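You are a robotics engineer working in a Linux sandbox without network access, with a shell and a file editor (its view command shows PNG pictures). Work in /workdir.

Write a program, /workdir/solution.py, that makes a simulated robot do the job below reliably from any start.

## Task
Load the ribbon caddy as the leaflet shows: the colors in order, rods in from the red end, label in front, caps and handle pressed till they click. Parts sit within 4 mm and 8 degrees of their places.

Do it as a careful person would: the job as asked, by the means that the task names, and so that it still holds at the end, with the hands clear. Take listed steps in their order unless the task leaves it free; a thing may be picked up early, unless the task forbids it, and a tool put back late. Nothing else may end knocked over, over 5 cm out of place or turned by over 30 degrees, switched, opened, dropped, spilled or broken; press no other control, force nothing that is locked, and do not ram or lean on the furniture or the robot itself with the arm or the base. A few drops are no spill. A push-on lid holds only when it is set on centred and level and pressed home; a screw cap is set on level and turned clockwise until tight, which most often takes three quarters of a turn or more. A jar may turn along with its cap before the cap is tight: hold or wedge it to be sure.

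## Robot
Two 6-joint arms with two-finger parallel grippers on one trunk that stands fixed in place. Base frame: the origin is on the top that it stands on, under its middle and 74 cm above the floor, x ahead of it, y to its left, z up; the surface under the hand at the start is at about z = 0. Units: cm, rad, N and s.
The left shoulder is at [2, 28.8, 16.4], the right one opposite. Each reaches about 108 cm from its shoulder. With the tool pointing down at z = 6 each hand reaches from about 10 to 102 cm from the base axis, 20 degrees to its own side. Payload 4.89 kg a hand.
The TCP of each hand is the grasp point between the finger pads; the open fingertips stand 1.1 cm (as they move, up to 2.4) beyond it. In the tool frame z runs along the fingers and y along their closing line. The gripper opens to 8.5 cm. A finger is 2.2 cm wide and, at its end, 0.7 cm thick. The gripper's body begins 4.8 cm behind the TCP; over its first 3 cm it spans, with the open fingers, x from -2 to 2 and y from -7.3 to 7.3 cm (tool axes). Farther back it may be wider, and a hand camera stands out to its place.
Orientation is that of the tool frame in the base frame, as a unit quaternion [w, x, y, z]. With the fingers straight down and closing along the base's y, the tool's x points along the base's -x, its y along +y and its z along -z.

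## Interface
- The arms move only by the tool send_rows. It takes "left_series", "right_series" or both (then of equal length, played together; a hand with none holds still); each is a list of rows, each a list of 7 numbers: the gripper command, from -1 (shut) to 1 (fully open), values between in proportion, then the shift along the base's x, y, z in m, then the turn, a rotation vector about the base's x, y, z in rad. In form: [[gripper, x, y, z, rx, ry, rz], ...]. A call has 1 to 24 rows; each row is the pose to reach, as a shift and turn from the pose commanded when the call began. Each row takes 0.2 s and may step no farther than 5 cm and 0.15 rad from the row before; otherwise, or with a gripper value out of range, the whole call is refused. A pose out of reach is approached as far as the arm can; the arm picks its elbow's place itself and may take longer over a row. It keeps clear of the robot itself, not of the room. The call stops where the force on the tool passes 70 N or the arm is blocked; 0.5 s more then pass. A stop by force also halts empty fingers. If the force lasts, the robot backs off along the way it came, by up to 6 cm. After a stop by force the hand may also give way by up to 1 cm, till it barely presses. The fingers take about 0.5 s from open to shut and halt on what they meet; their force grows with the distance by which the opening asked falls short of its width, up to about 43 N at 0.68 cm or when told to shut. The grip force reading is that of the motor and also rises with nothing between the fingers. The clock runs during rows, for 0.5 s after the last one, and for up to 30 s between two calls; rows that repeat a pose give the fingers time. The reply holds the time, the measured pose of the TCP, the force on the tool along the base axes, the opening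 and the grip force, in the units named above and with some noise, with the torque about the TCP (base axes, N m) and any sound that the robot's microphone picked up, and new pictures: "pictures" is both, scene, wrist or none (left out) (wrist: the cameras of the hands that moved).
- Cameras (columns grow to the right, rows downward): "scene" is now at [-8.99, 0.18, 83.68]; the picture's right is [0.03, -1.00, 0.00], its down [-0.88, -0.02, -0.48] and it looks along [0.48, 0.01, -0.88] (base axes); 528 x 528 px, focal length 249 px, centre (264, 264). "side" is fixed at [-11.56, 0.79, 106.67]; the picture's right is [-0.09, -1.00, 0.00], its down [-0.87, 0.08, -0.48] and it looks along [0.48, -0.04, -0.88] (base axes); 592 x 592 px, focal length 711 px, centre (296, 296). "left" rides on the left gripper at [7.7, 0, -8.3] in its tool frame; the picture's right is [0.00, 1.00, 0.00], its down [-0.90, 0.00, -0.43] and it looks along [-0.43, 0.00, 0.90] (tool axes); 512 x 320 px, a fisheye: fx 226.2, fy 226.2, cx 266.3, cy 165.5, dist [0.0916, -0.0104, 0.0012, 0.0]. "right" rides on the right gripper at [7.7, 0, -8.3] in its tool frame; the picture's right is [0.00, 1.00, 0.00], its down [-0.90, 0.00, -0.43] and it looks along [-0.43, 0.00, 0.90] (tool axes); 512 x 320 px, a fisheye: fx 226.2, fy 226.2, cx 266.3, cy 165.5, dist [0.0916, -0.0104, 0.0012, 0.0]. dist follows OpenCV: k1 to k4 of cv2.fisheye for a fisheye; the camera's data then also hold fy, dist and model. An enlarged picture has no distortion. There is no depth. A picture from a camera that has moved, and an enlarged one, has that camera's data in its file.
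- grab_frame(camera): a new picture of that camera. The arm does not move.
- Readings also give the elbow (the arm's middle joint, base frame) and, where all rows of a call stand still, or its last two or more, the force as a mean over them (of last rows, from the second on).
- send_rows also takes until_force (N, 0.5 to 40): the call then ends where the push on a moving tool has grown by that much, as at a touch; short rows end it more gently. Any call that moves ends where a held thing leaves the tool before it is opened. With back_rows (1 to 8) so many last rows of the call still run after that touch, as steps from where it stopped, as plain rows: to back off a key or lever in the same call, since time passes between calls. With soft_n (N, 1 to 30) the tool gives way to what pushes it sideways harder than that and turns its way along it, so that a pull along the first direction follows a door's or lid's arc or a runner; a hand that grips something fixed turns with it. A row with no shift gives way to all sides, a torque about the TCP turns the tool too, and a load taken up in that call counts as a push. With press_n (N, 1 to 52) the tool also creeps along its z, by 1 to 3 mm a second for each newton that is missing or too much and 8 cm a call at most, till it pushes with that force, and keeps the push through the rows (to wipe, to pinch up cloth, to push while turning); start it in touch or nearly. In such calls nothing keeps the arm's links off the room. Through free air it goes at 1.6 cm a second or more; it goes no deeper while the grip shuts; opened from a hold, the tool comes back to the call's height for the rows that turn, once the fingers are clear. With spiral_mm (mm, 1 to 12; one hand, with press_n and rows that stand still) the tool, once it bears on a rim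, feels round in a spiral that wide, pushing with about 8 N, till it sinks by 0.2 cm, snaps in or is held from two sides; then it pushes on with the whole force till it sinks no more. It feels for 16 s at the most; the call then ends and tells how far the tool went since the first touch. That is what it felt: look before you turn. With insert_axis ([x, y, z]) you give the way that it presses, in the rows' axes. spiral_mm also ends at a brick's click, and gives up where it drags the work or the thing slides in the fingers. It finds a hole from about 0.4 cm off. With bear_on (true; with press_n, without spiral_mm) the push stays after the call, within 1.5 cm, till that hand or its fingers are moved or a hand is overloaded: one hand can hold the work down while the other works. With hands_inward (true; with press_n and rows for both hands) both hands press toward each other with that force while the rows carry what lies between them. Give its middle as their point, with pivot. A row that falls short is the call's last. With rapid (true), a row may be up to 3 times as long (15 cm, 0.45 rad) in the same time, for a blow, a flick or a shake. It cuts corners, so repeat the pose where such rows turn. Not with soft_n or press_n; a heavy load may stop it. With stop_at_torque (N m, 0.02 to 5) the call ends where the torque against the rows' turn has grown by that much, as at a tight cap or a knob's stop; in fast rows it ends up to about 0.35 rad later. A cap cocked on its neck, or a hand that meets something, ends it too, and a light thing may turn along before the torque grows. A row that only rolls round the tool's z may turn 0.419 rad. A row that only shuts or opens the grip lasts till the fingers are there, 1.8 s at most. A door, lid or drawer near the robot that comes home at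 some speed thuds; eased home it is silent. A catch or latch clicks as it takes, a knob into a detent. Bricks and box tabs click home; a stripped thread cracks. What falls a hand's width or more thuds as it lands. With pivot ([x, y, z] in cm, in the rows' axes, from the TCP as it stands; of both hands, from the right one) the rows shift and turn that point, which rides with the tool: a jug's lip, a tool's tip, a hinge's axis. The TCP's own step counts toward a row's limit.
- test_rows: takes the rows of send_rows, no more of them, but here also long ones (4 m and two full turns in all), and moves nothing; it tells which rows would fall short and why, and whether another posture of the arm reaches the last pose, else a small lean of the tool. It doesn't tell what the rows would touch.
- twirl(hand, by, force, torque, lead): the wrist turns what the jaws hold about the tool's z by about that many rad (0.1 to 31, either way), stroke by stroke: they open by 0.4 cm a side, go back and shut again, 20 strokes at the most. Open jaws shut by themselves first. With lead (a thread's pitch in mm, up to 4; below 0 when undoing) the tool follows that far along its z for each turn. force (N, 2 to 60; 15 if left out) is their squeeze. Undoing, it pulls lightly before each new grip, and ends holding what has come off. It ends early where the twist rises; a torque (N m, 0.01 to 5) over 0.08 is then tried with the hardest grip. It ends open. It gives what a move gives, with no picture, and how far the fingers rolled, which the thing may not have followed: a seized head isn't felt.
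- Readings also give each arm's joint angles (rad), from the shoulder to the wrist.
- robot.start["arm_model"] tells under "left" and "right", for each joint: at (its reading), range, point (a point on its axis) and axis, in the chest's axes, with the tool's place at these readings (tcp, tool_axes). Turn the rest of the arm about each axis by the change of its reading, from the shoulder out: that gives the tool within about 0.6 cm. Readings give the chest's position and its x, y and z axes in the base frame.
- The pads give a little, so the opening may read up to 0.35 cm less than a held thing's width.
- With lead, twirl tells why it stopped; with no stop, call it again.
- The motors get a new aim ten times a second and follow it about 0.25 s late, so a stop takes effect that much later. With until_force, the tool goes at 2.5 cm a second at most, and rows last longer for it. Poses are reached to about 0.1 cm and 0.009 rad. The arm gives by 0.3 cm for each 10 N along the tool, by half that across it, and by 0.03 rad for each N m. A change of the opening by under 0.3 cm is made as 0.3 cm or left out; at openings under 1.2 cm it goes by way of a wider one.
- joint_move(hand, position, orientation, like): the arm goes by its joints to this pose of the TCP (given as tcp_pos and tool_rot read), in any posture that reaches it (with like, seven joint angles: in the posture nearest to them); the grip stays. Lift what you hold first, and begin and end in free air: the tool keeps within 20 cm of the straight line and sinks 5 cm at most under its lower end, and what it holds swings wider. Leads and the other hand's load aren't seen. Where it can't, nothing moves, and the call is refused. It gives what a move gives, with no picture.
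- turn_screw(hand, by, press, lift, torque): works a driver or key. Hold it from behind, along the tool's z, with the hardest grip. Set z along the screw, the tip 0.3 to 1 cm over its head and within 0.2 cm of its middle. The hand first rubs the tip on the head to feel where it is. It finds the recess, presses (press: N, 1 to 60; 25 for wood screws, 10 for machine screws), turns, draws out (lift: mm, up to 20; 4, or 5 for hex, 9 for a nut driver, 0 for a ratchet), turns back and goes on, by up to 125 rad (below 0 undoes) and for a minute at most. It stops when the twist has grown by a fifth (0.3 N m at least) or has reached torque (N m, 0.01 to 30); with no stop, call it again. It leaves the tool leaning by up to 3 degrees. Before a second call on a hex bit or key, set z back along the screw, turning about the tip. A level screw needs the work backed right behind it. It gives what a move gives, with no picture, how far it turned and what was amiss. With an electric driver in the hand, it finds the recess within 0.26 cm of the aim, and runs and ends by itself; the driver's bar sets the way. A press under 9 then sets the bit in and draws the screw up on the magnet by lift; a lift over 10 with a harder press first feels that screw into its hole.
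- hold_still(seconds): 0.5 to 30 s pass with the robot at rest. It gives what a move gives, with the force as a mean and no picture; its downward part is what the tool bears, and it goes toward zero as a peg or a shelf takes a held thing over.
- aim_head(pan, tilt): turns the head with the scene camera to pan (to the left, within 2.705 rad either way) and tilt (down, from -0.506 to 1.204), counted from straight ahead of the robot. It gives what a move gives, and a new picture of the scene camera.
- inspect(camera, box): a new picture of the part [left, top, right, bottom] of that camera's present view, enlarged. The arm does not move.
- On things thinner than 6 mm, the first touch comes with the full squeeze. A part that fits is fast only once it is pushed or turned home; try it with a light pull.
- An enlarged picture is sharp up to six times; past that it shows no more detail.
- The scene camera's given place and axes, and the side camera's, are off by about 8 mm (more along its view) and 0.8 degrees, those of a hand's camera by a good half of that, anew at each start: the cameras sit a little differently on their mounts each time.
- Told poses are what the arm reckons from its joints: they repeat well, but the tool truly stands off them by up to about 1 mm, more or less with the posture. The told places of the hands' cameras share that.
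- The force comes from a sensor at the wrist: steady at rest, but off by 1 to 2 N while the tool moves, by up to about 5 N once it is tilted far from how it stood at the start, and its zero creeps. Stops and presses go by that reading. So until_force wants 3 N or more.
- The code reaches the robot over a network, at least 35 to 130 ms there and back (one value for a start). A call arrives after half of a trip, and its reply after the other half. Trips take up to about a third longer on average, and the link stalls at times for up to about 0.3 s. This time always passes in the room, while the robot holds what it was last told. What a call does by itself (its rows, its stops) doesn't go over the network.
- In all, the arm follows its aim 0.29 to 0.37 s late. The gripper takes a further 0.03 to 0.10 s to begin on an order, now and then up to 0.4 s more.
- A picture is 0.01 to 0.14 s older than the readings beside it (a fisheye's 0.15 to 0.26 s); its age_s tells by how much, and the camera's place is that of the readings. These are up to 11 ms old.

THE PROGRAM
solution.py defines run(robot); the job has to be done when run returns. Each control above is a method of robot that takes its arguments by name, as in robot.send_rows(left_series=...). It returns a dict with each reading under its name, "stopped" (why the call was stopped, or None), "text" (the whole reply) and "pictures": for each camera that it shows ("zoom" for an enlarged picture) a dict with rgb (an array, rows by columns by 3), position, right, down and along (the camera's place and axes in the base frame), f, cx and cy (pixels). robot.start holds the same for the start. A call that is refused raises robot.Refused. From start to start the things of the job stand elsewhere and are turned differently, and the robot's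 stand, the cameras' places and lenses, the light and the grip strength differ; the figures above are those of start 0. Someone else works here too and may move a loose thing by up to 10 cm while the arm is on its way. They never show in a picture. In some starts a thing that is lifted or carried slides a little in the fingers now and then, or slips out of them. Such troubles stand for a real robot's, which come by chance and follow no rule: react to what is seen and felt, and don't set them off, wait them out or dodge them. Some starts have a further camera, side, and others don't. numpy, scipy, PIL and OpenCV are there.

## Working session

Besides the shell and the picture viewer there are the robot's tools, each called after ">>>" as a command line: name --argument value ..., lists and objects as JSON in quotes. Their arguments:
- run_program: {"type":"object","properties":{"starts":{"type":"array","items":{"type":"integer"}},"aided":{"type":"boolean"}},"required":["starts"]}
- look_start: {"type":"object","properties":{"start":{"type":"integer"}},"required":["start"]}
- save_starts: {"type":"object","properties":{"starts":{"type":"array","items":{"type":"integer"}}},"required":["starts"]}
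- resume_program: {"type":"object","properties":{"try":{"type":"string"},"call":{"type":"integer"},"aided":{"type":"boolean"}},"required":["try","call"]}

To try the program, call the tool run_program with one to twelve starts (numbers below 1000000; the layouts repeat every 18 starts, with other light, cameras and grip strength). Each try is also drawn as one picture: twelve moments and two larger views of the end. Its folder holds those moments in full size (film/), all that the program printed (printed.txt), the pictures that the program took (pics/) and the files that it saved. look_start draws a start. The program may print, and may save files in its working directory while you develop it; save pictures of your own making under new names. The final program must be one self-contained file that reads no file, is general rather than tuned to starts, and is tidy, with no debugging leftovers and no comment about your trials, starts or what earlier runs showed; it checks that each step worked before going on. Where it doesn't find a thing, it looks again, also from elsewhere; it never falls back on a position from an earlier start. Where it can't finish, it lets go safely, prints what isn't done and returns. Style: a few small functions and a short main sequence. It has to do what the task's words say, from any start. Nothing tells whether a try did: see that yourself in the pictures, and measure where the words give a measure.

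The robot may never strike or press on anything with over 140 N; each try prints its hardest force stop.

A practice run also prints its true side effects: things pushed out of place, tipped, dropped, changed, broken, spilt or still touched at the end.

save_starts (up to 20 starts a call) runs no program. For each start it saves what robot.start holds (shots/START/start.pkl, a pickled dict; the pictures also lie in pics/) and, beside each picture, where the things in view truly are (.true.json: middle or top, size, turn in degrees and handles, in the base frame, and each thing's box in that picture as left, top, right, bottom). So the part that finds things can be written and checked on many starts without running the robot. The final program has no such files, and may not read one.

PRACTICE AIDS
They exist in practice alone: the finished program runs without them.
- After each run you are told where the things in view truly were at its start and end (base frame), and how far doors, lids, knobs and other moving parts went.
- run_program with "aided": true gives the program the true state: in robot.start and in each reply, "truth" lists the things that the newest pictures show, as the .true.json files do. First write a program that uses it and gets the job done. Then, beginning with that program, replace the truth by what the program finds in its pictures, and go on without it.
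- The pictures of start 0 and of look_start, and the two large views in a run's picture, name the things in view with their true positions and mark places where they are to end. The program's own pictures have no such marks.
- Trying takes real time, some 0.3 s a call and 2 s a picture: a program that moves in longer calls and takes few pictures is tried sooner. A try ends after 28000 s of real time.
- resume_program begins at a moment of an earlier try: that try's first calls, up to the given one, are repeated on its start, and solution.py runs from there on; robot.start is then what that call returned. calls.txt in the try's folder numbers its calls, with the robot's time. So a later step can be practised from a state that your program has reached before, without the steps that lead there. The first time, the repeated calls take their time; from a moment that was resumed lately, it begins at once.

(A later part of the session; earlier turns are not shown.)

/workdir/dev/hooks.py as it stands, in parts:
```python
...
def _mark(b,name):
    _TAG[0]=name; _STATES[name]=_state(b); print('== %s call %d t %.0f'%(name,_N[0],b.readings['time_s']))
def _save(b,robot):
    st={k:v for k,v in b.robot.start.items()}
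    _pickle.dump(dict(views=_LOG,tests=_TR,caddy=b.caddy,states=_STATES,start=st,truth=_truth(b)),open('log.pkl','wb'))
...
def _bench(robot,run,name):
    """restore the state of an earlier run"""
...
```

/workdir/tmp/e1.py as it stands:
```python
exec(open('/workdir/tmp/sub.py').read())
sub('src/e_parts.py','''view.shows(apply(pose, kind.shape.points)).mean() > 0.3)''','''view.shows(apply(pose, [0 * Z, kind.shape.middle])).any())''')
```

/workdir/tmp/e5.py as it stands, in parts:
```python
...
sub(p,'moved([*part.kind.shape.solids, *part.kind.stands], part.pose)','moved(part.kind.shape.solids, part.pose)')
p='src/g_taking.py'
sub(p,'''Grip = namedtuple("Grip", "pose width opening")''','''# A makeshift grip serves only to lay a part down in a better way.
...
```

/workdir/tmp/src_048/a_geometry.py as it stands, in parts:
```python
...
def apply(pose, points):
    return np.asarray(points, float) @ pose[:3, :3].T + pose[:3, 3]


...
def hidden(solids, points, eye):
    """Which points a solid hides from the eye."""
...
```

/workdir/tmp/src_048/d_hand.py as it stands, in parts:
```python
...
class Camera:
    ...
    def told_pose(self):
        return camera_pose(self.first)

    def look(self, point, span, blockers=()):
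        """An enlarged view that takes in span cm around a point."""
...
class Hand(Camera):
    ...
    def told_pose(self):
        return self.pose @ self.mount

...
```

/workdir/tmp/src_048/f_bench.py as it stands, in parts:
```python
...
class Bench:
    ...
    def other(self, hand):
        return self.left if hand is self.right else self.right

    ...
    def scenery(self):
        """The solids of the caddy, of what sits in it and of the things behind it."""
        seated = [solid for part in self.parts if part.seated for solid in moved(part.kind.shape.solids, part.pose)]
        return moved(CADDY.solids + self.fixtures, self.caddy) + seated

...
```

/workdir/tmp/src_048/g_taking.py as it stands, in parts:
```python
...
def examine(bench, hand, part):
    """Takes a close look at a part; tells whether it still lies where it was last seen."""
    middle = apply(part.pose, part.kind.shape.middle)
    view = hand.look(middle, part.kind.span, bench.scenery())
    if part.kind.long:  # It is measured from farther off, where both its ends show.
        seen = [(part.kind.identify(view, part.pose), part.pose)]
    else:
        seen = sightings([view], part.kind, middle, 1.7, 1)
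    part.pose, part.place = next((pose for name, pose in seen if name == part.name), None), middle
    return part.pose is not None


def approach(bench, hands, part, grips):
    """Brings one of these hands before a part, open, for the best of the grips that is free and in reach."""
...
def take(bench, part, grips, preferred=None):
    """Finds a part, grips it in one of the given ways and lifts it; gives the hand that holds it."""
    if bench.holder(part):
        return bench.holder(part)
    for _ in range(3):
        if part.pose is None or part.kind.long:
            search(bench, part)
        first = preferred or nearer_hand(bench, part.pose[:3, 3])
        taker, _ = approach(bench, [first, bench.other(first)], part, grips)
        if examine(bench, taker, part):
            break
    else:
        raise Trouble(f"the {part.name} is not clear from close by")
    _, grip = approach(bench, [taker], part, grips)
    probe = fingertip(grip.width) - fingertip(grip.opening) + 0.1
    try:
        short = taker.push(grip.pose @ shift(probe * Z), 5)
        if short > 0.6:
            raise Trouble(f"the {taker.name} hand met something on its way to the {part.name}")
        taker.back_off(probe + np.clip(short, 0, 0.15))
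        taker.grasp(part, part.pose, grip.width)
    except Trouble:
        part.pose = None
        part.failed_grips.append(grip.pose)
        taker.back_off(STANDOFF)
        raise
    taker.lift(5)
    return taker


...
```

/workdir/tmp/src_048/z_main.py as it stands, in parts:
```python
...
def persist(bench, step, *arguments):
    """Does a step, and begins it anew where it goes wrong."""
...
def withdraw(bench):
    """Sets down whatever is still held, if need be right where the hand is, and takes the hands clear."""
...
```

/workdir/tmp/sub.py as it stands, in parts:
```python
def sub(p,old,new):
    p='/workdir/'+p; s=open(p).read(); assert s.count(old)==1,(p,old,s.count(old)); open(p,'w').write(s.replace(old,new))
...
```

```bash
cd /workdir; cat src/h_reels.py src/i_rods.py src/j_caps.py src/k_top.py src/z_main.py
```

```text
# ---------------------------------------------------------------- reels

def rim_grips(hand, pose):
    """The ways to take a lying reel by its rim, the handiest first."""
    way_in = -pose[:3, 2] * np.sign(pose[2, 2])
    choices = [(yaw, lean) for yaw in range(-135, 136, 15) for lean in (0, 15, 30, 45)]
    for yaw, lean in sorted(choices, key=lambda choice: abs(choice[0] - 75) + 12 * choice[1]):
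        site = pointing(way_in, attitude(-yaw * hand.side, 0)[:3, 0], pose[:3, 3])
        yield Grip(pinch(site, lean, 5, 0.6), 5, 6.6)


def hand_over(bench, giver):
    """Passes a reel that is held by its rim to the other hand, which takes it by its faces."""
    def site():
        return pointing(giver.grip[:3, 2] * np.sign(giver.grip[2, 2]), X, giver.grip[:3, 3])

    lean = math.degrees(rotvec(site())[1])
    meetings = [bench.caddy @ shift([x, y * giver.side, z + lean / 7]) @ attitude(-90 * giver.side, 45 - lean / 2)
                for y in (22, 17) for x in (2, 6) for z in (12, 15, 18)]
    poses = [meeting @ inv(site()) for meeting in meetings]
    try:
        bench.travel(giver, *poses, margin=2, onward=-8 * poses[0][:3, 2])
    except NoWay:
        set_down(bench, giver, elsewhere=True)
        raise
    check_load(giver)
    meeting = giver.pose @ site()
    faces = pointing(meeting[:3, 0], -giver.side * meeting[:3, 1], meeting[:3, 3])
    return pass_on(bench, giver, Grip(pinch(faces, 0, 1.8, -1.0), 1.8, 3.6))


def seat_reel(bench, reel):
    index = bench.reels.index(reel)
    seat = shift([ROW_X if index < 5 else -ROW_X, (index % 5 - 2) * POCKET_PITCH, ROD_Z])
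    hand = take(bench, reel, rim_grips)
    if hand.held_width > 3:
        hand = hand_over(bench, hand)

    def goal(aside=0):
        return hand.caddy @ shift(aside * Y) @ seat @ DOWN @ shift(-hand.grip[:3, 3] * (1, 0, 1))

    bench.travel(hand, shift(6 * Z) @ goal())
    if caddy_moved(hand):
        relocate(bench, hand)
        bench.travel(hand, shift(6 * Z) @ goal())
    check_load(hand)
    hand.move(shift(6 * Z) @ goal(), shift(2.5 * Z) @ goal())
    try:
        asides = (0, -0.08, 0.08, -0.16, 0.16, -0.28, 0.28, 0)
        feel_in(hand, [shift(0.25 * Z) @ goal(aside) for aside in asides], Z, 0.65, 4, 0.4)
        hand.release(2.5)
    finally:
        hand.lift(6)
    check_seat(hand, reel, REEL, hand.caddy @ seat @ ALONG_ROW)


# ---------------------------------------------------------------- rods

def rod_grips(hand, pose):
    """The ways to take a rod: by its head, so that the right hand's camera looks along it, or else by its shaft."""
    depth = np.clip(pose[2, 3] - MAT_TOP - 0.15, 0.85, 1.4)
    rolls = (0, -10, 10, -20, 20, -26, 26) if depth > 1.2 else (0, -10, 10)
    for roll in rolls if hand.side < 0 and abs(pose[2, 2]) < 0.14 else ():
        site = pointing(-Z, -pose[:3, 2], apply(pose, -0.85 * Z)) @ turn(X, roll)
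        yield Grip(pinch(site, 25 - abs(roll) / 7, 2, depth - abs(roll) / 60), 2, 2.9)
    for roll, station, end in itertools.product((0, -15, 15), (5, 8, 11, 14, 3, 18), (-1, 1)):
        across = unit(np.cross(Z, pose[:3, 2]))
        site = pointing(np.cross(across, pose[:3, 2]), end * pose[:3, 2], apply(pose, station * Z))
        yield Grip(pinch(site @ turn(X, roll), 0, 0.8, 0.6), 0.8, 1.8, True)


def take_rod(bench, rod):
    """Takes a rod by its head with the right hand. One that can't be had so first goes to a free spot."""
    for _ in range(4):
        hand = take(bench, rod, rod_grips, bench.right)
        if hand.held_width > 1:
            hand.grip = pointing(hand.grip[:3, 2], -Y, hand.grip[:3, 3])
            return
        lay_down(bench, hand, attitude(-90 * np.sign(hand.grip[0, 2]), 0))
    raise Trouble("a rod does not lie right")


def on_row(caddy, row, y):
    """Poses on a row's axis with their z along it, rolled more and more away from the robot."""
    origin = caddy @ shift([ROW_X * (1 - 2 * row), y, ROD_Z])
    return [origin @ ALONG_ROW @ turn(Z, roll) for roll in (0, 12, 24, 36)]


def brace(bench, hand, row, y, opening):
    """Sets the fingers' ends against one end of the caddy, to take a push that comes from the other end."""
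    touch = inv(ALONG_ROW) @ attitude(-90 * hand.side, 45) @ shift([1.1, 0, -fingertip(opening)])
    hand.width, inward = opening, -2.5 * hand.side * hand.caddy[:3, 1]
    starts = [spot @ touch for spot in on_row(hand.caddy, row, (y + 2.5) * hand.side)]
    hand.push(shift(inward) @ bench.travel(hand, *starts, onward=1.4 * inward), 3)


def sight_rod(hand):
    """Looks along the held rod and corrects where it sits in the hand; gives the caddy's pose in the same view."""
    rod = hand.pose @ hand.grip
    view = hand.look(apply(rod, 6 * Z), 12)
    caddy = fit(CADDY, [view], hand.caddy, [0.2, 0.001, 0.2, 0.0001, 0.0001, 0.0001]).pose
    head = locate(ROD_HEAD, view, rod, 1, depth=0.2)
    view.blockers = []
    tip = locate(ROD_END, view, head.pose @ shift(ROD_TIP * Z), 3)
    if min(head.quality, tip.quality) < 0.4:
        raise Trouble("the rod is not clear in the hand")
    seen = pointing((tip.pose - head.pose)[:3, 3], -hand.pose[:3, 1], head.pose[:3, 3])
    hand.grip = inv(hand.pose) @ seen
    return caddy


def sight_tip(hand, hole):
    """Looks in through the white wall's hole; gives how far off its axis the rod's even end face stands."""
    view = hand.look(hole[:3, 3], 3)
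    hole = locate(HOLE, view, hole, 1).pose
    spots = np.insert(np.stack(np.meshgrid(*[np.arange(-0.45, 0.46, 0.015)] * 2), -1), 2, 0, axis=2)
    pixels = view.pixels(apply(hole @ shift(-1.5 * Z), spots)).astype(np.float32)
    patch = cv2.remap(view.smooth, pixels[..., 0], pixels[..., 1], cv2.INTER_LINEAR)
    mean, square = (cv2.blur(patch ** power, (9, 9)) for power in (1, 2))
    evenness = is_wood(mean ** 2 / view.white) * (norm(spots, axis=2) < 0.42) / ((square - mean ** 2).sum(2) + 3) ** 2
    return hole[:3, :3] @ np.average(spots.reshape(-1, 3), 0, evenness.ravel() + 1e-12)


def thread(hand, watcher, seat, far_hole):
    """Passes the held rod through the red wall, the reels and the white wall, steering by the other camera."""
    to_tool, way, pivot = inv(hand.grip), hand.grip[:3, 2], seat @ shift((HEAD_HALF + 0.5) * Z)

    def steered(rod, aside):
        """The rod's pose, turned about the red hole so that its tip moves aside."""
        return pivot @ twist([0, 0, 0, *np.cross(Z, aside) / 18]) @ inv(pivot) @ rod

    feel_in(hand, [seat @ shift(aside - 20 * Z) @ to_tool for aside in around(0.25, 2)], way, 0.4, 4, 0.7)
    feel_in(hand, [steered(seat, aside) @ shift(-3 * Z) @ to_tool for aside in around(0.4, 1)], way, 0.3, 6, 0.7)
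    for look in range(20):
        offset = sight_tip(watcher, far_hole) @ seat[:3, :3]
        if norm(offset) > 0.12 and look % 4 < 3:
            hand.move(steered(hand.pose @ hand.grip, -offset) @ to_tool)
            continue
        before = hand.pose
        if hand.push(before @ shift(2.9 * way), 6) < 0.7:
            return
        hand.move(before)
    raise Trouble("the rod does not go through the white wall")


def seat_rod(bench, rod):
    hand, helper, row = bench.right, bench.left, sum(other.seated for other in bench.rods)
    relocate(bench, hand)
    take_rod(bench, rod)
    starts = [spot @ inv(hand.grip) for spot in on_row(shift(-1.2 * Z) @ hand.caddy, row, ROD_HOME - 23)]
    bench.travel(hand, *starts, onward=23 * hand.caddy[:3, 1])
    brace(bench, helper, row, WALL_OUT + 0.05, 3)
    with or_put_back(bench, hand):
        caddy = sight_rod(hand)
        seat = pointing(caddy[:3, 1], (hand.pose @ hand.grip)[:3, 0], on_row(caddy, row, ROD_HOME)[0][:3, 3])
        try:
            thread(hand, helper, seat, on_row(helper.caddy, row, WALL_OUT)[0])
        except Trouble:
            hand.move(seat @ shift(-23 * Z) @ inv(hand.grip), stride=1)
            raise
        finally:
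            helper.back_off(5)
    hand.release(2.9)
    hand.back_off(5)
    check_seat(hand, rod, ROD_HEAD, seat)


# ---------------------------------------------------------------- caps

def cap_grips(hand, pose):
    """The ways to take a cap: aslant, so that a quarter turn of the left hand lays it level, or to tip or move it."""
    yaws = sorted(range(-135, 136, 15), key=lambda yaw: abs(yaw - 30))
    sites = [placed(attitude(-yaw * hand.side, 0), pose[:3, 3]) for yaw in yaws]
    if pose[2, 2] > 0.7:
        yield from (Grip(pinch(site, -50, 2, 0.5), 2, 3.2) for site in sites if hand.side > 0)
        choices = itertools.product((40, 0), sites)
    elif pose[2, 2] < -0.7:
        choices = itertools.product((40, -50, 0), sites)
    else:
        along_it = pointing(-Z, pose[:3, 2], pose[:3, 3])
        turns = [(40, 0), (-50, 180), (0, 0), (0, 180), (40, 180), (-50, 0)]
        turns += itertools.product((0, 40, -50), (90, -90))
        choices = [(lean, along_it @ turn(Z, yaw)) for lean, yaw in turns]
    for lean, site in choices:
        inside = np.array([0.14 * np.sign(lean), 0, fingertip(2) - (0.02 if lean else 0.55)])
        width = 1.6 if abs(site[:3, 1] @ pose[:3, 2]) > 0.7 else 2
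        yield Grip(site @ turn(Y, -lean) @ shift(-inside), width, width + 1.1, True)


def take_cap(bench, cap):
    """Takes a cap aslant with the left hand as it stands on its mouth. Any other is first tipped or moved."""
    for _ in range(5):
        hand = take(bench, cap, cap_grips, bench.left)
        lean = round(angle(hand.picked_at[:3, 0], Z) - 90, -1)
        if hand is bench.left and lean == -50 and (hand.picked_at @ hand.grip)[2, 2] > 0.7:
            return
        leans = [other for other in (lean - 90, lean, lean + 90) if abs(other) <= 50]
        choices = [attitude(yaw, other) for yaw in (-90, 90, 0) for other in leans]
        choices.sort(key=lambda axes: axes[1, 2] * hand.side / 10 - (axes @ hand.grip)[:3, 2] @ (Z + Y / 2))
        lay_down(bench, hand, *choices)
    raise Trouble("a cap does not stand right")


def sight_cap(hand):
    """Looks at the held cap end on and corrects how high it sits between the fingers."""
    cap = hand.pose @ hand.grip
    view = hand.look(cap[:3, 3], 7)
    seen = best(fit(CAP, [view], cap @ shift(offset * Y), [0.03, 0.1, 0.05, 0.01, 0.001, 0.001], (4, 3, 2))
                for offset in np.arange(-0.72, 0.73, 0.06))
    if seen.quality < 0.33:
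        raise Trouble("the cap is not clear in the hand")
    hand.grip = inv(hand.pose) @ seen.pose


def slip_on(bench, hand, row):
    """Puts the held cap on a rod's end; gives the pose of that end."""
    hand.grip = pointing(hand.grip[:3, 2], Y, hand.grip[:3, 3])
    stubs = on_row(shift(-0.07 * Z) @ hand.caddy, row, ROD_HOME + ROD_TIP)
    aloft = shift([0, -2.7, 2.5]) @ inv(hand.grip)
    stub = bench.travel(hand, *(stub @ aloft for stub in stubs), onward=(0, -2, -2.7)) @ inv(aloft)
    stub = locate(ROD_STUB, hand.look(stub[:3, 3], 4), stub, 0.25).pose
    hand.move(stub @ shift(2 * Z) @ inv(hand.grip))
    with or_put_back(bench, hand):
        try:
            sight_cap(hand)
            goals = [stub @ shift(aside) @ inv(hand.grip) for aside in around(0.2, 2)]
            feel_in(hand, goals[:13], -hand.grip[:3, 2], 0.2, 4, 0.6)
        except Trouble:
            hand.move(stub @ shift(2.5 * Z) @ inv(hand.grip))
            raise
    return stub


def seat_cap(bench, cap):
    hand, helper, row = bench.left, bench.right, sum(other.seated for other in bench.caps)
    relocate(bench, hand)
    take_cap(bench, cap)
    brace(bench, helper, row, WALL_OUT + 1.65, 0)
    try:
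        clicks, stub = bench.clicks, slip_on(bench, hand, row)
        ways = {hand: -stub[:3, 2], helper: stub[:3, 2]}
        press(bench, ways, 26)
        hand.release(3)
        hand.back_off(4)
        if bench.clicks == clicks:
            check_seat(hand, cap, CAP, stub)
            brace(bench, hand, row, WALL_OUT + 1.9, 0)
            press(bench, ways, 40)
            hand.back_off(4)
        cap.pose, cap.seated = stub, True
    finally:
        helper.back_off(4)
    if bench.clicks == clicks:
        print("Not done: a cap is on, but it did not click.")


# ---------------------------------------------------------------- handle and label

def crosswise(hand, pose):
    """The sites on a part that lies along its y from which the hand reaches down and closes across it."""
    ends = sorted((pose[:3, 1], -pose[:3, 1]), key=lambda end: -end[1] * hand.side)
    return [pointing(-Z, end, pose[:3, 3]) for end in ends]


def handle_grips(hand, pose):
    """The ways to take the handle, the fingertips above the mat: by its middle or, in a tight spot, near an end."""
    middle_rolls = (0, 10, -10) if pose[2, 3] > MAT_TOP + 0.3 else (0,)
    for offset, opening, rolls in ((0, 2.6, middle_rolls), (6.5, 2.1, (0, 3, -3))):
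        for roll, site in itertools.product(rolls, crosswise(hand, pose)):
            depth = pose[2, 3] - MAT_TOP - 0.1 - abs(roll) / 35
            yield Grip(pinch(site @ shift(-offset * X) @ turn(X, roll), 0, 1.6, depth), 1.6, opening)


def label_grips(hand, pose):
    for lean in (0, 15, -15):
        for site in crosswise(hand, pose @ shift(1.7 * Z)):
            yield Grip(pinch(site, lean, 0.2, 1), 0.2, 2)


def turn_over(bench, giver, heading):
    """Gives the handle a quarter turn about its length by passing it to the other hand, and lays it down.

    With heading -1 it is laid down end for end, so that the next quarter turn goes on the same way round.
    """
    rolled = turn(X, -45 * giver.side) @ DOWN
    bench.park(bench.other(giver))
    bench.travel(giver, *(bench.caddy @ shift([x, 0, z]) @ rolled for x in (4, 8) for z in (18, 22)), margin=2)
    site = placed(turn(X, 90 * giver.side) @ giver.pose, apply(giver.pose, [5.5, 0, giver.grip[2, 3]]))
    taker = pass_on(bench, giver, Grip(pinch(site, 0, 1.6, 0.45), 1.55, 3.2))
    taker.load.upside_down = False
    lay_down(bench, taker, attitude(-90 * heading * taker.side, 0))


def take_handle(bench, handle):
    """Takes the upright handle from straight above. Where it can't be had so, it is first turned or moved."""
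    for _ in range(5):
        hand = take(bench, handle, handle_grips)
        on_its_side = hand.fingers(0) < 1.5
        if on_its_side or handle.upside_down:
            turn_over(bench, hand, 1 if on_its_side else -1)
        elif angle(hand.picked_at[:3, 2], -Z) > 3 or abs(hand.grip[0, 3]) > 1:
            set_down(bench, hand, elsewhere=True)
        else:
            hand.grip = pointing(-Z, Y, hand.grip[:3, 3])
            return hand
    raise Trouble("the handle does not lie right")


def bring_over(bench, hand, spot):
    """Brings the held part above its opening at a spot of the caddy, facing as it lay; gives its seat."""
    bench.park(bench.other(hand))
    seat = hand.caddy @ shift(spot) @ turn(Z, 0 if (hand.picked_at @ hand.grip)[1, 1] > 0 else 180)
    bench.travel(hand, seat @ shift(4 * Z) @ inv(hand.grip))
    check_load(hand, 0.003)
    return seat


def seat_handle(bench, handle):
    """Presses the handle into its notches. Where it goes down without a click, it is upside down."""
    bench.park(bench.left)
    relocate(bench, bench.right)
    hand, clicks = take_handle(bench, handle), bench.clicks
    with or_put_back(bench, hand):
        seat = bring_over(bench, hand, [0, 0, NOTCH_FLOOR + 0.7])
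        goals = [seat @ shift(aside + 0.6 * Z) @ inv(hand.grip) for aside in around(0.2, 2)]
        feel_in(hand, goals, -hand.grip[:3, 2], 0.25, 7, 0.9)
        press(bench, {hand: -Z}, 22)
        if bench.clicks == clicks:
            hand.wiggle_down(22, 3)
        if bench.clicks == clicks:
            press(bench, {hand: -Z}, 32)
        if bench.clicks == clicks:
            handle.upside_down = (inv(seat) @ hand.pose @ hand.grip)[2, 3] < 0.2
            hand.lift(4)
            raise Trouble("the handle does not click")
    hand.release(3)
    handle.pose, handle.seated = seat, True
    hand.lift(5)


def seat_label(bench, label):
    bench.park(bench.left)
    relocate(bench, bench.right)
    hand = take(bench, label, label_grips, bench.right)
    seat = bring_over(bench, hand, [SLOT_X, 0, 2.9])
    hand.move(*(seat @ shift(height * Z) @ inv(hand.grip) for height in (4, 1.5)))
    hand.wiggle_down(6, 4)
    if (inv(seat) @ hand.pose @ hand.grip)[2, 3] > 0.5:
        hand.lift(3)
        raise Trouble("the label does not go in")
    hand.release(1.3)
    hand.lift(5)
    check_seat(hand, label, LABEL, seat, shows_card)


# ---------------------------------------------------------------- the job

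# A picture that makes no sense ends a step like any other trouble.
MISHAPS = Trouble, ValueError, cv2.error


def take_stock(bench):
    """Finds the caddy, sets up both hands' cameras on it and looks the mat over."""
    find_caddy(bench)
    for hand in bench.hands:
        bench.park(hand)
    for hand in bench.hands:
        calibrate(bench, hand)
        for x, y in NEAR_TILES:
            tile = apply(bench.caddy, [x, y, 2])
            if nearer_hand(bench, tile) is hand:
                survey(bench, tile, [REELS, CAPS, LABELS] if y else [RODS, HANDLES])
        bench.park(hand)
    bench.rods.sort(key=lambda rod: 0 if rod.pose is None else -rod.pose[0, 3])
    for rod in bench.rods:
        if rod.pose is not None:
            bench.fixtures += moved(ROD_STANDS, inv(bench.caddy) @ pointing(rod.pose[:3, 2], Z, rod.pose[:3, 3]))


def seat_one(bench, step, parts):
    """Seats one of these like parts: one that is held, else the one that has been tried least."""
    waiting = [part for part in parts if not part.seated]
    if waiting:
        part = min(waiting, key=lambda part: (not bench.holder(part), part.tries))
        part.tries += 1
        step(bench, part)


def recover(bench):
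    """After a mishap: notes what has left the fingers, takes the hands clear and finds the caddy again."""
    for hand in bench.hands:
        if hand.load and hand.fingers(0) < hand.held_width / 2:
            hand.load.place, hand.load = (hand.pose @ hand.grip)[:3, 3], None
            hand.fingers(3)
    if bench.right.caddy is not None:
        for hand in bench.hands:
            with contextlib.suppress(Trouble):
                bench.park(hand)
        with contextlib.suppress(Trouble):
            relocate(bench, bench.right)
            bench.park(bench.right)


def persist(bench, step, *arguments):
    """Does a step, and begins it anew where it goes wrong."""
    for _ in range(6):
        try:
            return step(bench, *arguments)
        except MISHAPS as trouble:
            print(f"Trying again: {trouble}.")
            recover(bench)
    raise Trouble("a step failed six times")


def withdraw(bench):
    """Sets down whatever is still held, if need be right where the hand is, and takes the hands clear."""
    for hand in bench.hands:
        with contextlib.suppress(Trouble):
            if hand.load:
                set_down(bench, hand)
        with contextlib.suppress(Trouble):
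            if hand.load:
                hand.push(placed(hand.pose, [*hand.pose[:2, 3], 0]))
                hand.release(hand.held_width + 1.2)
                hand.lift(6)
            bench.park(hand)


def run(robot):
    bench = Bench(robot)
    try:
        persist(bench, take_stock)
        for reel in bench.reels:
            persist(bench, seat_one, seat_reel, [reel])
        for step, parts in ((seat_rod, bench.rods), (seat_cap, bench.caps),
                            (seat_handle, [bench.handle]), (seat_label, [bench.label])):
            for _ in parts:
                persist(bench, seat_one, step, parts)
    except MISHAPS as trouble:
        print(f"Stopped: {trouble}. Not done: {', '.join(part.name for part in bench.parts if not part.seated)}.")
    if bench.caddy is not None:
        withdraw(bench)
```

```bash
cd /workdir; grep -n "def hidden" -A14 src/a_geometry.py; cat dev/lab2.py; cat dev/hooks.py; cat tmp/sub.py; sed -n 645,700p runs/048_start312/calls.txt | cut -c1-100
```

```text
132:def hidden(solids, points, eye):
133-    """Which points a solid hides from the eye."""
134-    result = np.zeros(len(points), bool)
135-    for pose, half, is_round in solids:
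136-        start = (points - pose[:3, 3]) @ pose[:3, :3]
137-        ray = (eye - points) @ pose[:3, :3] + 1e-9
138-        ends = np.stack([(side * (half - 0.02) - start) / ray for side in (-1, 1)])
139-        enter, leave = np.maximum(ends.min(0).max(1), 0), np.minimum(ends.max(0).min(1), 1)
140-        if is_round:
141-            nearest = -(start * ray)[:, :2].sum(1) / (ray * ray)[:, :2].sum(1)
142-            closest = start + np.clip(nearest, enter, leave)[:, None] * ray
143-            leave[norm(closest[:, :2], axis=1) > half[0] - 0.02] = -1
144-        result |= enter < leave
145-    return result
146-
def run(robot):
    b=_bench(robot,'046_start240','cap1'); _B[0]=b
    try:
        for c in b.caps:
            if not c.seated: c.pose=None
        persist(b,seat_one,seat_cap,b.caps); withdraw(b)
    finally: _mark(b,'end'); _save(b,robot)

# ================= development hooks
import pickle as _pickle, inspect as _inspect, traceback as _tb
_TR=[]; _LOG=[]; _TAG=['']; _N=[0]; _B=[None]
np.set_printoptions(precision=2,suppress=True,linewidth=200)
_look=Camera.look
def _truth(b):
    T=b.readings.get('truth'); return T['things'] if isinstance(T,dict) else T
def _look2(self,point,span,blockers=()):
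    v=_look(self,point,span,blockers); b=self.bench
    _LOG.append(dict(tag=_inspect.stack()[1].function,step=_TAG[0],call=_N[0],cam=self.name,rgb=v.rgb,pose=v.pose,focal=v.focal,centre=v.centre,blockers=[tuple(x) for x in v.blockers],point=np.array(point),
        truth=_truth(b),tools={h.name:h.pose for h in b.hands},grips={h.name:h.grip for h in b.hands},openings={h.name:h.reading('opening') for h in b.hands},caddy=getattr(self,'caddy',None),time=b.readings['time_s'],corr=self.correction,white=self.white))
    return v
Camera.look=_look2
_call=Bench.call
def _call2(self,control,**k):
    _N[0]+=1; _B[0]=self
    r=_call(self,control,**k)
    if control=='test_rows' and 'fall short' in r['text']:
        h=self.left if 'left_series' in k else self.right
        _TR.append(dict(call=_N[0],hand=h.name,q=h.reading('joint angles'),pose=h.pose,rows=list(k.values())[0],text=r['text'],other=self.other(h).reading('joint angles')))
    snd=[(a,r[a]) for a in r if 'sound' in a or 'heard' in a]
    if snd: print('  [%d] sound'%_N[0],snd)
    if r.get('stopped') and 'as much as' not in r['stopped']: print('  [%d] stopped'%_N[0],r['stopped'])
    return r
Bench.call=_call2
def _state(b):
    return dict(caddy=b.caddy,fixtures=[tuple(x) for x in b.fixtures],parts=[(p.pose,p.place,p.seated) for p in b.parts],call=_N[0],
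        hands=[dict(correction=h.correction,white=h.white,caddy=h.caddy,width=h.width,grip=h.grip,held_width=h.held_width,picked_at=h.picked_at,mount=h.mount,load=b.parts.index(h.load) if h.load else None) for h in b.hands])
_STATES={}
def _mark(b,name):
    _TAG[0]=name; _STATES[name]=_state(b); print('== %s call %d t %.0f'%(name,_N[0],b.readings['time_s']))
def _save(b,robot):
    st={k:v for k,v in b.robot.start.items()}
    _pickle.dump(dict(views=_LOG,tests=_TR,caddy=b.caddy,states=_STATES,start=st,truth=_truth(b)),open('log.pkl','wb'))
def _wrap(name,after):
    f=globals()[name]
    def g(*a,**k):
        r=f(*a,**k); after(r,*a,**k); return r
    globals()[name]=g
_OUT=open('trace.txt','w')
def _t(*a): print('[%d]'%_N[0],*a,file=_OUT,flush=True)
_cl=check_load
def check_load(hand,*a,**k):
    g=hand.grip; r=_cl(hand,*a,**k); _t('load',hand.name,'moved',(hand.grip-g)[:3,3],np.degrees(rotvec(hand.grip@inv(g))),'at',hand.grip[:3,3]); return r
_sc=sight_cap
def sight_cap(hand):
    g=hand.grip; _sc(hand); _t('load cap moved',(hand.grip-g)[:3,3])
_fing=Hand.fingers
def _fing2(self,w):
    r=_fing(self,w)
    if w==0: _t('shut',self.name,r,self.reading('finger_force'))
    return r
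Hand.fingers=_fing2
_push=Hand.push
def _push2(self,goal,*a,**k):
    r=_push(self,goal,*a,**k); _t('push',self.name,_inspect.stack()[1].function,'left %.2f'%r,'F',np.array(self.reading('wrist_force'))); return r
Hand.push=_push2
_wrap('refit_caddy',lambda r,v,g:_t('caddy %.2f'%r.quality,(r.pose-g)[:3,3],'%.2f'%np.degrees(rotvec(r.pose@inv(g))[2])))
_fit=fit
def fit(*a,**k):
    r=_fit(*a,**k)
    if _inspect.stack()[1].function=='check_seat': _t('seat %.2f %.2f'%(r.quality,apart(r.pose,a[2])))
    return r
_wrap('sight_tip',lambda r,*a:_t('tip',r))
_wrap('locate',lambda r,s,v,g,*a,**k:_t('locate',[n for n,x in globals().items() if x is s][0],'%.2f'%r.quality,(r.pose-g)[:3,3]))
_wrap('take_stock',lambda r,b:_t('missing',[p.name for p in b.parts if p.pose is None]))
_print=print
def print(*a,**k):
    if 'file' in k: return _print(*a,**k)
    _t(*a)
    if not str(a[0]).startswith(('==','seat')) and 'snap' not in str(a): _print(_TAG[0],'[%d]'%_N[0],*a)
_persist=persist
def persist(b,step,*a):
    _mark(b,(a[1][0].name+(str(sum(p.seated for p in a[1])) if len(a[1])>1 else '')) if a else 'stock'); return _persist(b,step,*a)
_run=run
def run(robot):
    try: _run(robot)
    finally: _mark(_B[0],'end'); _save(_B[0],robot); _print('clicks',_B[0].clicks)

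_RESUME=None
def _bench(robot,run,name):
    """restore the state of an earlier run"""
    L=_pickle.load(open('/workdir/runs/%s/log.pkl'%run,'rb')); now=dict(robot.start)
    class R:
        start=L['start']
        def __getattr__(s,a): return getattr(robot,a)
    b=Bench(R()); b.readings.update(now); S=L['states'][name]
    b.caddy=S['caddy']; b.fixtures=[Solid(*x) for x in S['fixtures']]
    for p,(a,c,d) in zip(b.parts,S['parts']): p.pose,p.place,p.seated=a,c,d
    for h,s in zip(b.hands,S['hands']):
        for k,v in s.items(): setattr(h,k,v if k!='load' or v is None else b.parts[v])
    _N[0]=S['call']; return b
def sub(p,old,new):
    p='/workdir/'+p; s=open(p).read(); assert s.count(old)==1,(p,old,s.count(old)); open(p,'w').write(s.replace(old,new))
def between(p,a,b,new):
    p='/workdir/'+p; s=open(p).read(); i=s.index(a); j=s.index(b,i) if b else len(s); open(p,'w').write(s[:i]+new+s[j:])
645 1126.9 s send_rows
646 1128.1 s send_rows
647 1129.2 s send_rows
648 1130.5 s send_rows
649 1130.7 s test_rows
650 1133.0 s send_rows
651 1135.3 s send_rows
652 1135.4 s test_rows
653 1140.3 s send_rows
654 1141.8 s send_rows
655 1142.7 s send_rows
656 1144.1 s send_rows
657 1144.2 s test_rows
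658 1148.3 s send_rows
659 1148.5 s test_rows
660 1152.8 s send_rows
661 1153.0 s test_rows
662 1156.9 s send_rows
663 1157.0 s inspect
664 1157.2 s test_rows
665 1161.2 s send_rows
666 1161.4 s test_rows
667 1165.4 s send_rows
668 1165.4 s inspect
669 1165.8 s test_rows
670 1168.5 s send_rows
671 1168.6 s inspect
672 1172.0 s test_rows
673 1176.9 s send_rows
674 1177.8 s send_rows
675 1177.9 s inspect
676 1178.1 s test_rows
677 1183.1 s send_rows
678 1184.0 s send_rows
679 1184.1 s inspect
680 1186.2 s test_rows
681 1191.2 s send_rows
682 1191.2 s inspect
683 1191.5 s test_rows
684 1196.4 s send_rows
685 1196.5 s inspect
686 1199.1 s test_rows
687 1204.0 s send_rows
688 1204.1 s inspect
689 1204.4 s test_rows
690 1209.3 s send_rows
691 1209.5 s test_rows
692 1211.6 s send_rows
693 1211.8 s test_rows
694 1215.7 s send_rows
695 1215.8 s inspect
696 1216.0 s test_rows
697 1220.0 s send_rows
698 1220.1 s test_rows
699 1224.0 s send_rows
700 1224.1 s inspect
```

```bash
cd /workdir; cat > tmp/e7.py <<'EOF'
exec(open('/workdir/tmp/sub.py').read())
sub('src/g_taking.py','''    """Takes a close look at a part; tells whether it still lies where it was last seen."""
    middle = apply(part.pose, part.kind.shape.middle)
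    view = hand.look(middle, part.kind.span, bench.scenery())
''','''    """Takes a close look at a part, unless the caddy hides it; tells whether it still lies where it was last seen."""
    middle = apply(part.pose, part.kind.shape.middle)
    if hidden(bench.scenery(), middle[None], hand.told_pose()[:3, 3])[0]:
        return True
    view = hand.look(middle, part.kind.span, bench.scenery())
''')
sub('src/g_taking.py','''        taker, _ = approach(bench, [first, bench.other(first)], part, grips)
        if examine(bench, taker, part):
            break
''','''        taker, grip = approach(bench, [first, bench.other(first)], part, grips)
        if examine(bench, taker, part):
            break
        part.failed_grips += [grip.pose] * (attempt > 0)
''')
sub('src/g_taking.py','''    for _ in range(3):
        if part.pose is None or part.kind.long:''','''    for attempt in range(3):
        if part.pose is None or part.kind.long:''')
EOF
python tmp/e7.py; sed -n 72,105p src/g_taking.py
cat > dev/lab2.py <<'EOF'
def run(robot):
    b=_bench(robot,'048_start312','cap1'); _B[0]=b
    try:
        for c in b.caps:
            if not c.seated: c.pose=None; c.place=np.array([28,25,2.])
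        persist(b,seat_one,seat_cap,b.caps); withdraw(b)
    finally: _mark(b,'end'); _save(b,robot)
EOF
./build.sh dev/lab2.py; python -c "import solution"
```

```text
            failed = any(norm(grip.pose - pose) < 0.6 for pose in part.failed_grips)
            drawbacks = failed, room < 0.1, hand is not hands[0], grip.makeshift, room < 0.4, room < 0.8
            choices += [(drawbacks, hand, grip, before)] if room > -0.3 else []
    for _, hand, grip, before in sorted(choices, key=lambda choice: choice[0]):
        hand.width = grip.opening
        route = bench.route(hand, before, grip.pose, raised(grip.pose, 12), placed(grip.pose, hand.hub))
        if route:
            hand.move(*route)
            return hand, grip
    part.pose = None
    raise NoWay(f"there is no free way to grip the {part.name}")


def take(bench, part, grips, preferred=None):
    """Finds a part, grips it in one of the given ways and lifts it; gives the hand that holds it."""
    if bench.holder(part):
        return bench.holder(part)
    for attempt in range(3):
        if part.pose is None or part.kind.long:
            search(bench, part)
        first = preferred or nearer_hand(bench, part.pose[:3, 3])
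        taker, grip = approach(bench, [first, bench.other(first)], part, grips)
        if examine(bench, taker, part):
            break
        part.failed_grips += [grip.pose] * (attempt > 0)
    else:
        raise Trouble(f"the {part.name} is not clear from close by")
    _, grip = approach(bench, [taker], part, grips)
    probe = fingertip(grip.width) - fingertip(grip.opening) + 0.1
    try:
        short = taker.push(grip.pose @ shift(probe * Z), 5)
        if short > 0.6:
            raise Trouble(f"the {taker.name} hand met something on its way to the {part.name}")
        taker.back_off(probe + np.clip(short, 0, 0.15))
```

```bash
cd /workdir; cat > tmp/e7.py <<'EOF'
exec(open('/workdir/tmp/sub.py').read())
sub('src/g_taking.py','''        part.failed_grips += [grip.pose] * (attempt > 0)
''','''        part.failed_grips.append(grip.pose)
''')
sub('src/g_taking.py','''    for attempt in range(3):
        if part.pose is None or part.kind.long:''','''    for _ in range(3):
        if part.pose is None or part.kind.long:''')
EOF
python tmp/e7.py; ./build.sh dev/lab2.py; python -c "import solution"; for k in 305 302 306 310; do echo "--- $k"; grep -n -B4 -A1 "Trying again" runs/048_start$k/trace.txt | cut -c1-150 | head -60; done
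```

```text
--- 305
23-[134] == green reel call 134 t 239
24-[141] push right take left -0.01 F [ 0.1 -0.5  0.7]
25-[143] shut right 4.99 38.2
26-[147]   [147] stopped stopped in row 10 (right hand): the held thing left the tool; the commanded pose is now the measured one
27:[147] Trying again: the right hand was stopped: stopped in row 10 (right hand): the held thing left the tool; the commanded pose is now the measure
28-[148] shut right 0.0 28.7
--
166-[581] push right take left 0.03 F [-0.6 -0.6  1.3]
167-[583] shut right 1.6 37.6
168-[585] shut right 1.6 38.0
169-[587]   [587] stopped stopped in row 11 (right hand): the held thing left the tool; the commanded pose is now the measured one
170:[587] Trying again: the right hand was stopped: stopped in row 11 (right hand): the held thing left the tool; the commanded pose is now the measur
171-[588] shut right 0.0 30.6
--
173-[603] caddy 0.83 [-0.02 -0.02  0.  ] -0.00
174-[615] push right take left -0.01 F [-0.7 -0.4  0.8]
175-[617] shut right 1.6 38.3
176-[619] shut right 1.6 37.9
177:[619] Trying again: the right hand finds no free way.
178-[620] shut right 1.6 37.7
179-[627] caddy 0.74 [0.01 0.02 0.  ] 0.01
180-[634] caddy 0.74 [ 0.01 -0.03  0.  ] -0.00
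181-[635] shut right 1.6 38.1
182:[635] Trying again: the right hand finds no free way.
183-[636] shut right 1.6 38.0
--
187-[650] caddy 0.82 [-0.   -0.01 -0.  ] -0.03
188-[651] shut right 0.0 30.7
189-[658] push left pass_on left 0.07 F [2.8 1.3 3.3]
190-[659] shut left 0.0 28.7
191:[661] Trying again: the left hand missed the handle.
192-[662] shut right 0.0 31.3
--- 302
135-[443] push right feel_in left 16.91 F [ 0.4 -0.4 -1.4]
136-[445] push right feel_in left 16.81 F [ 0.4 -0.8 -2.2]
137-[448] shut right 1.97 35.4
138-[451] push right set_down left 0.03 F [-0.8 -0.3  0.2]
139:[453] Trying again: the rod does not go in.
140-[460] caddy 0.40 [-0.01  0.02  0.  ] -0.53
--- 306
12-[106] seat 0.75 0.18
13-[106] == yellow reel call 106 t 197
14-[112] push left take left 0.06 F [0.1 0.5 0.7]
15-[114] shut left 0.0 22.3
16:[116] Trying again: the left hand missed the yellow reel.
17-[123] caddy 0.81 [-0.01  0.    0.  ] -0.02
--
130-[448] locate ROD_END 0.81 [0.24 0.   0.03]
131-[450] push right feel_in left 0.23 F [ 0.1  0.1 -0.8]
132-[455] shut right 1.99 28.4
133-[458] push right set_down left -0.06 F [ 0.3  0.6 -0.7]
134:[460] Trying again: the right hand was stopped: it fell short.
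135-[467] caddy 0.80 [ 0.02 -0.01  0.  ] -0.02
--- 310
158-[526] push left feel_in left 0.71 F [ 2.2  1.3 -2.6]
159-[528] push left feel_in left 0.75 F [ 2.2  0.9 -2.3]
160-[530] shut left 1.95 30.0
161-[534] push left set_down left 0.75 F [ 0.7  0.9 -2.2]
162:[537] Trying again: the cap does not go in.
163-[544] caddy 0.77 [0.03 0.02 0.  ] -0.05
```

>>> resume_program --try "048_start312" --call 667 --aided true

```text
start 312: the program ran to its end; ended at 1313 s after 86 calls; force stops 0; side effects: none; picture: runs/049_start312/film.png
truly, at the start (base frame, cm): purple satin reel middle [31.5, -8.6, 1.7], turned 94.0 degrees; blue satin reel middle [31.2, 31.5, 1.7], turned 147.0 degrees; green satin reel middle [17.2, -15.3, 1.4], turned 79.0 degrees; yellow satin reel middle [42.0, 28.8, 1.7], turned -90.0 degrees; black satin reel middle [42.7, -6.7, 1.7], turned -109.0 degrees; white satin reel middle [31.0, 41.1, 1.7], turned 65.0 degrees; pink satin reel middle [46.0, -15.1, 1.7], turned 169.0 degrees; red satin reel middle [41.6, 37.2, 1.7], turned -143.0 degrees; orange satin reel middle [31.4, -20.1, 1.6], turned 93.0 degrees; brown satin reel middle [19.9, 41.8, 1.7], turned -176.0 degrees; red headed rod middle [23.6, 12.1, 2.4], turned -180.0 degrees; red headed rod middle [20.0, 12.1, 2.4], turned -180.0 degrees; caddy label middle [23.0, -5.2, 2.8], turned -90.0 degrees; white rod cap middle [24.5, 28.5, 1.6], turned 57.0 degrees; white rod cap middle [24.7, 33.3, 1.6], turned -150.0 degrees; caddy handle middle [44.7, 12.3, 1.5], turned -90.0 degrees
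truly, at the end (base frame, cm): purple satin reel middle [38.9, 20.4, 4.6], turned 179.0 degrees; blue satin reel middle [38.9, 17.1, 4.6], turned 179.0 degrees; green satin reel middle [38.9, 13.8, 4.6], turned 179.0 degrees; yellow satin reel middle [38.8, 10.5, 4.6], turned 179.0 degrees; black satin reel middle [38.8, 7.2, 4.6], turned 179.0 degrees; white satin reel middle [31.3, 20.5, 4.6], turned -1.0 degrees; pink satin reel middle [31.3, 17.1, 4.6], turned 179.0 degrees; red satin reel middle [31.3, 13.8, 4.6], turned 179.0 degrees; orange satin reel middle [31.2, 10.5, 4.6], turned 179.0 degrees; brown satin reel middle [31.2, 7.2, 4.6], turned -1.0 degrees; red headed rod middle [31.3, 13.6, 4.5], turned 179.0 degrees; red headed rod middle [38.8, 13.5, 4.5], turned 179.0 degrees; caddy label middle [23.0, -5.2, 2.8], turned -90.0 degrees; white rod cap middle [31.5, 24.6, 4.5], turned -1.0 degrees; white rod cap middle [38.9, 24.6, 4.5], turned -1.0 degrees; caddy handle middle [44.7, 12.3, 1.5], turned -90.0 degrees
```

```bash
cd /workdir; sed -n 160,230p runs/048_start305/trace.txt | cut -c1-140; echo ------; sed -n 118,160p runs/048_start302/trace.txt | cut -c1-120; echo -----; sed -n 120,150p runs/048_start306/trace.txt | cut -c1-120
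```

```text
[551] locate ROD_STUB 0.44 [-0.01 -0.    0.01]
[553] load cap moved [-0.04  0.   -0.18]
[555] push left feel_in left 0.02 F [2.7 2.4 2.2]
[560]   [560] sound [('heard', 'snap')]
[564] == handle call 564 t 936
[569] caddy 0.80 [ 0.01  0.04 -0.  ] 0.06
[581] push right take left 0.03 F [-0.6 -0.6  1.3]
[583] shut right 1.6 37.6
[585] shut right 1.6 38.0
[587]   [587] stopped stopped in row 11 (right hand): the held thing left the tool; the commanded pose is now the measured one
[587] Trying again: the right hand was stopped: stopped in row 11 (right hand): the held thing left the tool; the commanded pose is now the 
[588] shut right 0.0 30.6
[596] caddy 0.83 [ 0.   -0.01  0.  ] -0.02
[603] caddy 0.83 [-0.02 -0.02  0.  ] -0.00
[615] push right take left -0.01 F [-0.7 -0.4  0.8]
[617] shut right 1.6 38.3
[619] shut right 1.6 37.9
[619] Trying again: the right hand finds no free way.
[620] shut right 1.6 37.7
[627] caddy 0.74 [0.01 0.02 0.  ] 0.01
[634] caddy 0.74 [ 0.01 -0.03  0.  ] -0.00
[635] shut right 1.6 38.1
[635] Trying again: the right hand finds no free way.
[636] shut right 1.6 38.0
[643] caddy 0.74 [-0.    0.04 -0.  ] 0.01
[645]   [645] sound [('heard', 'thud')]
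[645]   [645] stopped stopped in row 14 (right hand): the held thing left the tool; the commanded pose is now the measured one
[650] caddy 0.82 [-0.   -0.01 -0.  ] -0.03
[651] shut right 0.0 30.7
[658] push left pass_on left 0.07 F [2.8 1.3 3.3]
[659] shut left 0.0 28.7
[661] Trying again: the left hand missed the handle.
[662] shut right 0.0 31.3
[670] caddy 0.81 [-0.  0. -0.] 0.01
[677] caddy 0.82 [-0.    0.01  0.  ] -0.02
[755] push right take left -0.03 F [-0.7 -1.   0.9]
[757] shut right 1.6 38.0
[759] shut right 1.6 37.4
[764] load right moved [-0.03  0.02  0.02] [0.17 0.62 0.06] at [-0.02  0.02  1.84]
[766] push right feel_in left 0.01 F [-0.9 -1.   0.7]
[778]   [778] sound [('heard', 'snap')]
[781] == label call 781 t 1291
[786] caddy 0.75 [0.   0.01 0.  ] 0.03
[792] push right take left 0.03 F [-0.3 -1.3  1. ]
[794] shut right 0.2 31.5
[800] load right moved [-0.07  0.    0.07] [ 0.   -1.63 -0.03] at [-0.05  0.    3.2 ]
[805] seat 0.23 0.24
[805] seat 0.34 0.05
[805] seat 0.45 0.22
[809] == end call 809 t 1348
------
[398] tip [-0.07  0.    0.04]
[399] push right thread left 0.09 F [-0.9 -1.4 -4.3]
[403] seat 0.71 0.18
[403] == rod1 call 403 t 690
[406] caddy 0.78 [0.03 0.03 0.  ] 0.19
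[418] push right take left 0.03 F [-0.6 -0.4 -1.4]
[420] shut right 1.99 36.1
[426] push left brace left -0.01 F [0.2 1.1 0.1]
[427] locate ROD_HEAD 0.65 [ 0.    0.33 -0.16]
[427] locate ROD_END 0.82 [0.22 0.   0.01]
[429] push right feel_in left 0.83 F [-0.5 -0.4 -1.3]
[431] push right feel_in left 0.71 F [-0.5  0.3 -1. ]
[433] push right feel_in left 17.55 F [-1.1 -0.5 -1.5]
[435] push right feel_in left 17.46 F [-1.  -0.4 -1.8]
[437] push right feel_in left 17.38 F [-0.6 -0.5 -0.9]
[439] push right feel_in left 17.22 F [-0.7  0.2 -1.5]
[441] push right feel_in left 17.09 F [ 0.  -0.1 -1.7]
[443] push right feel_in left 16.91 F [ 0.4 -0.4 -1.4]
[445] push right feel_in left 16.81 F [ 0.4 -0.8 -2.2]
[448] shut right 1.97 35.4
[451] push right set_down left 0.03 F [-0.8 -0.3  0.2]
[453] Trying again: the rod does not go in.
[460] caddy 0.40 [-0.01  0.02  0.  ] -0.53
[460] caddy 0.80 [ 0. -0.  0.] -0.01
[465] caddy 0.81 [ 0.02 -0.    0.  ] -0.02
[477] push right take left 0.02 F [-0.2 -0.1 -1.3]
[479] shut right 1.99 36.0
[485] push left brace left 0.08 F [-0.7  0.2  0.3]
[486] locate ROD_HEAD 0.64 [-0.01  0.31 -0.3 ]
[486] locate ROD_END 0.82 [-0.21  0.    0.02]
[488] push right feel_in left 0.08 F [-0.4 -0.5 -2.1]
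[491] push right feel_in left -0.04 F [-0.5 -1.  -1.8]
[492] locate HOLE 0.35 [-0.09  0.    0.05]
[492] tip [ 0.13 -0.   -0.23]
[494] locate HOLE 0.44 [-0.07  0.    0.06]
[494] tip [-0.05  0.   -0.13]
[496] locate HOLE 0.43 [-0.07  0.    0.06]
[496] tip [-0.03  0.   -0.  ]
[497] push right thread left 0.05 F [-0.4 -1.5 -3.7]
[501] seat 0.70 0.05
[501] == cap0 call 501 t 864
[504] caddy 0.75 [-0.    0.01  0.  ] -0.10
[510] push left take left -0.01 F [-0.2  0.2  0.4]
-----
[417] locate HOLE 0.49 [-0.01  0.    0.05]
[417] tip [ 0.1   0.   -0.02]
[418] push right thread left 0.03 F [ 0.5 -0.6 -0.7]
[422] seat 0.73 0.13
[422] == rod1 call 422 t 716
[425] caddy 0.83 [-0.05 -0.04  0.  ] -0.05
[437] push right take left 0.10 F [-0.4  0.5 -0.8]
[439] shut right 1.99 28.9
[447] push left brace left 0.08 F [-0.9  1.9 -0.7]
[448] locate ROD_HEAD 0.63 [-0.03  0.3  -0.17]
[448] locate ROD_END 0.81 [0.24 0.   0.03]
[450] push right feel_in left 0.23 F [ 0.1  0.1 -0.8]
[455] shut right 1.99 28.4
[458] push right set_down left -0.06 F [ 0.3  0.6 -0.7]
[460] Trying again: the right hand was stopped: it fell short.
[467] caddy 0.80 [ 0.02 -0.01  0.  ] -0.02
[472] caddy 0.80 [0.01 0.   0.  ] 0.02
[484] push right take left -0.06 F [ 0.2  0.6 -0.3]
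[486] shut right 1.99 28.8
[499] push left brace left 0.07 F [-1.   1.9  0.4]
[500] locate ROD_HEAD 0.66 [-0.08  0.3  -0.25]
[500] locate ROD_END 0.87 [-0.1   0.    0.03]
[502] push right feel_in left -0.01 F [ 0.2  0.5 -1.6]
[505] push right feel_in left -0.05 F [-0.4  0.2 -1.3]
[506] locate HOLE 0.37 [-0.02 -0.    0.06]
[506] tip [ 0.05 -0.   -0.03]
[507] push right thread left 0.00 F [-0.6  0.5 -2.1]
[511] seat 0.75 0.27
[511] == cap0 call 511 t 862
[514] caddy 0.80 [ 0.   -0.02 -0.  ] 0.00
[520] push left take left 0.04 F [-1.5  0.9  2.6]
```

```bash
cd /workdir; cat tmp/v.py; cat tmp/hist.py; ls runs/048_start305
```

```text
exec(open('/workdir/dev/load.py').read())
L=load(sys.argv[1]); V=L['views']; idx=eval(sys.argv[2]) if len(sys.argv)>2 else range(len(V))
ims=[]
for i in idx:
    im=cv2.resize(np.ascontiguousarray(V[i]['rgb'][:,:,::-1]),(480,480),interpolation=cv2.INTER_AREA); cv2.putText(im,'%d %s %s'%(i,V[i]['tag'],V[i]['cam']),(4,16),0,.5,(0,255,0),1); ims.append(im)
while len(ims)%3: ims.append(ims[0]*0)
cv2.imwrite('tmp/a.png',np.vstack([np.hstack(ims[k:k+3]) for k in range(0,len(ims),3)]))
print(len(V),V[0]['rgb'].shape)
# how the true poses changed from view to view
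exec(open('/workdir/dev/load.py').read())
L=load(sys.argv[1]); lo,hi=(int(sys.argv[2]),int(sys.argv[3])) if len(sys.argv)>2 else (0,9999)
last={}
for i,d in enumerate(L['views']):
    out=[]; seen={}
    for t in d['truth'] or []:
        n=t['name'].replace(' satin reel','').replace('red headed ','').replace('white rod ','').replace('caddy ',''); seen[n]=seen.get(n,0)+1; n+=str(seen[n]) if n in('rod','cap') else ''
        now=(t['centre'],t['tilt'],t['yaw'])
        if n in last and (norm(np.subtract(now[0],last[n][0]))>0.25 or abs(now[1]-last[n][1])>3): out.append('%s %s t%d y%d'%(n,now[0],now[1],now[2]))
        if n not in last or norm(np.subtract(now[0],last[n][0]))>0.25 or abs(now[1]-last[n][1])>3: last[n]=now
    if lo<=d['call']<=hi: print(i,d['call'],d['tag'],d['cam'][0],d['tools'][d['cam']][:3,3].round(1) if d['cam']!='scene' else '',*out[:4])
calls.txt
film
film.png
log.pkl
pics
printed.txt
solution.py
trace.txt
```

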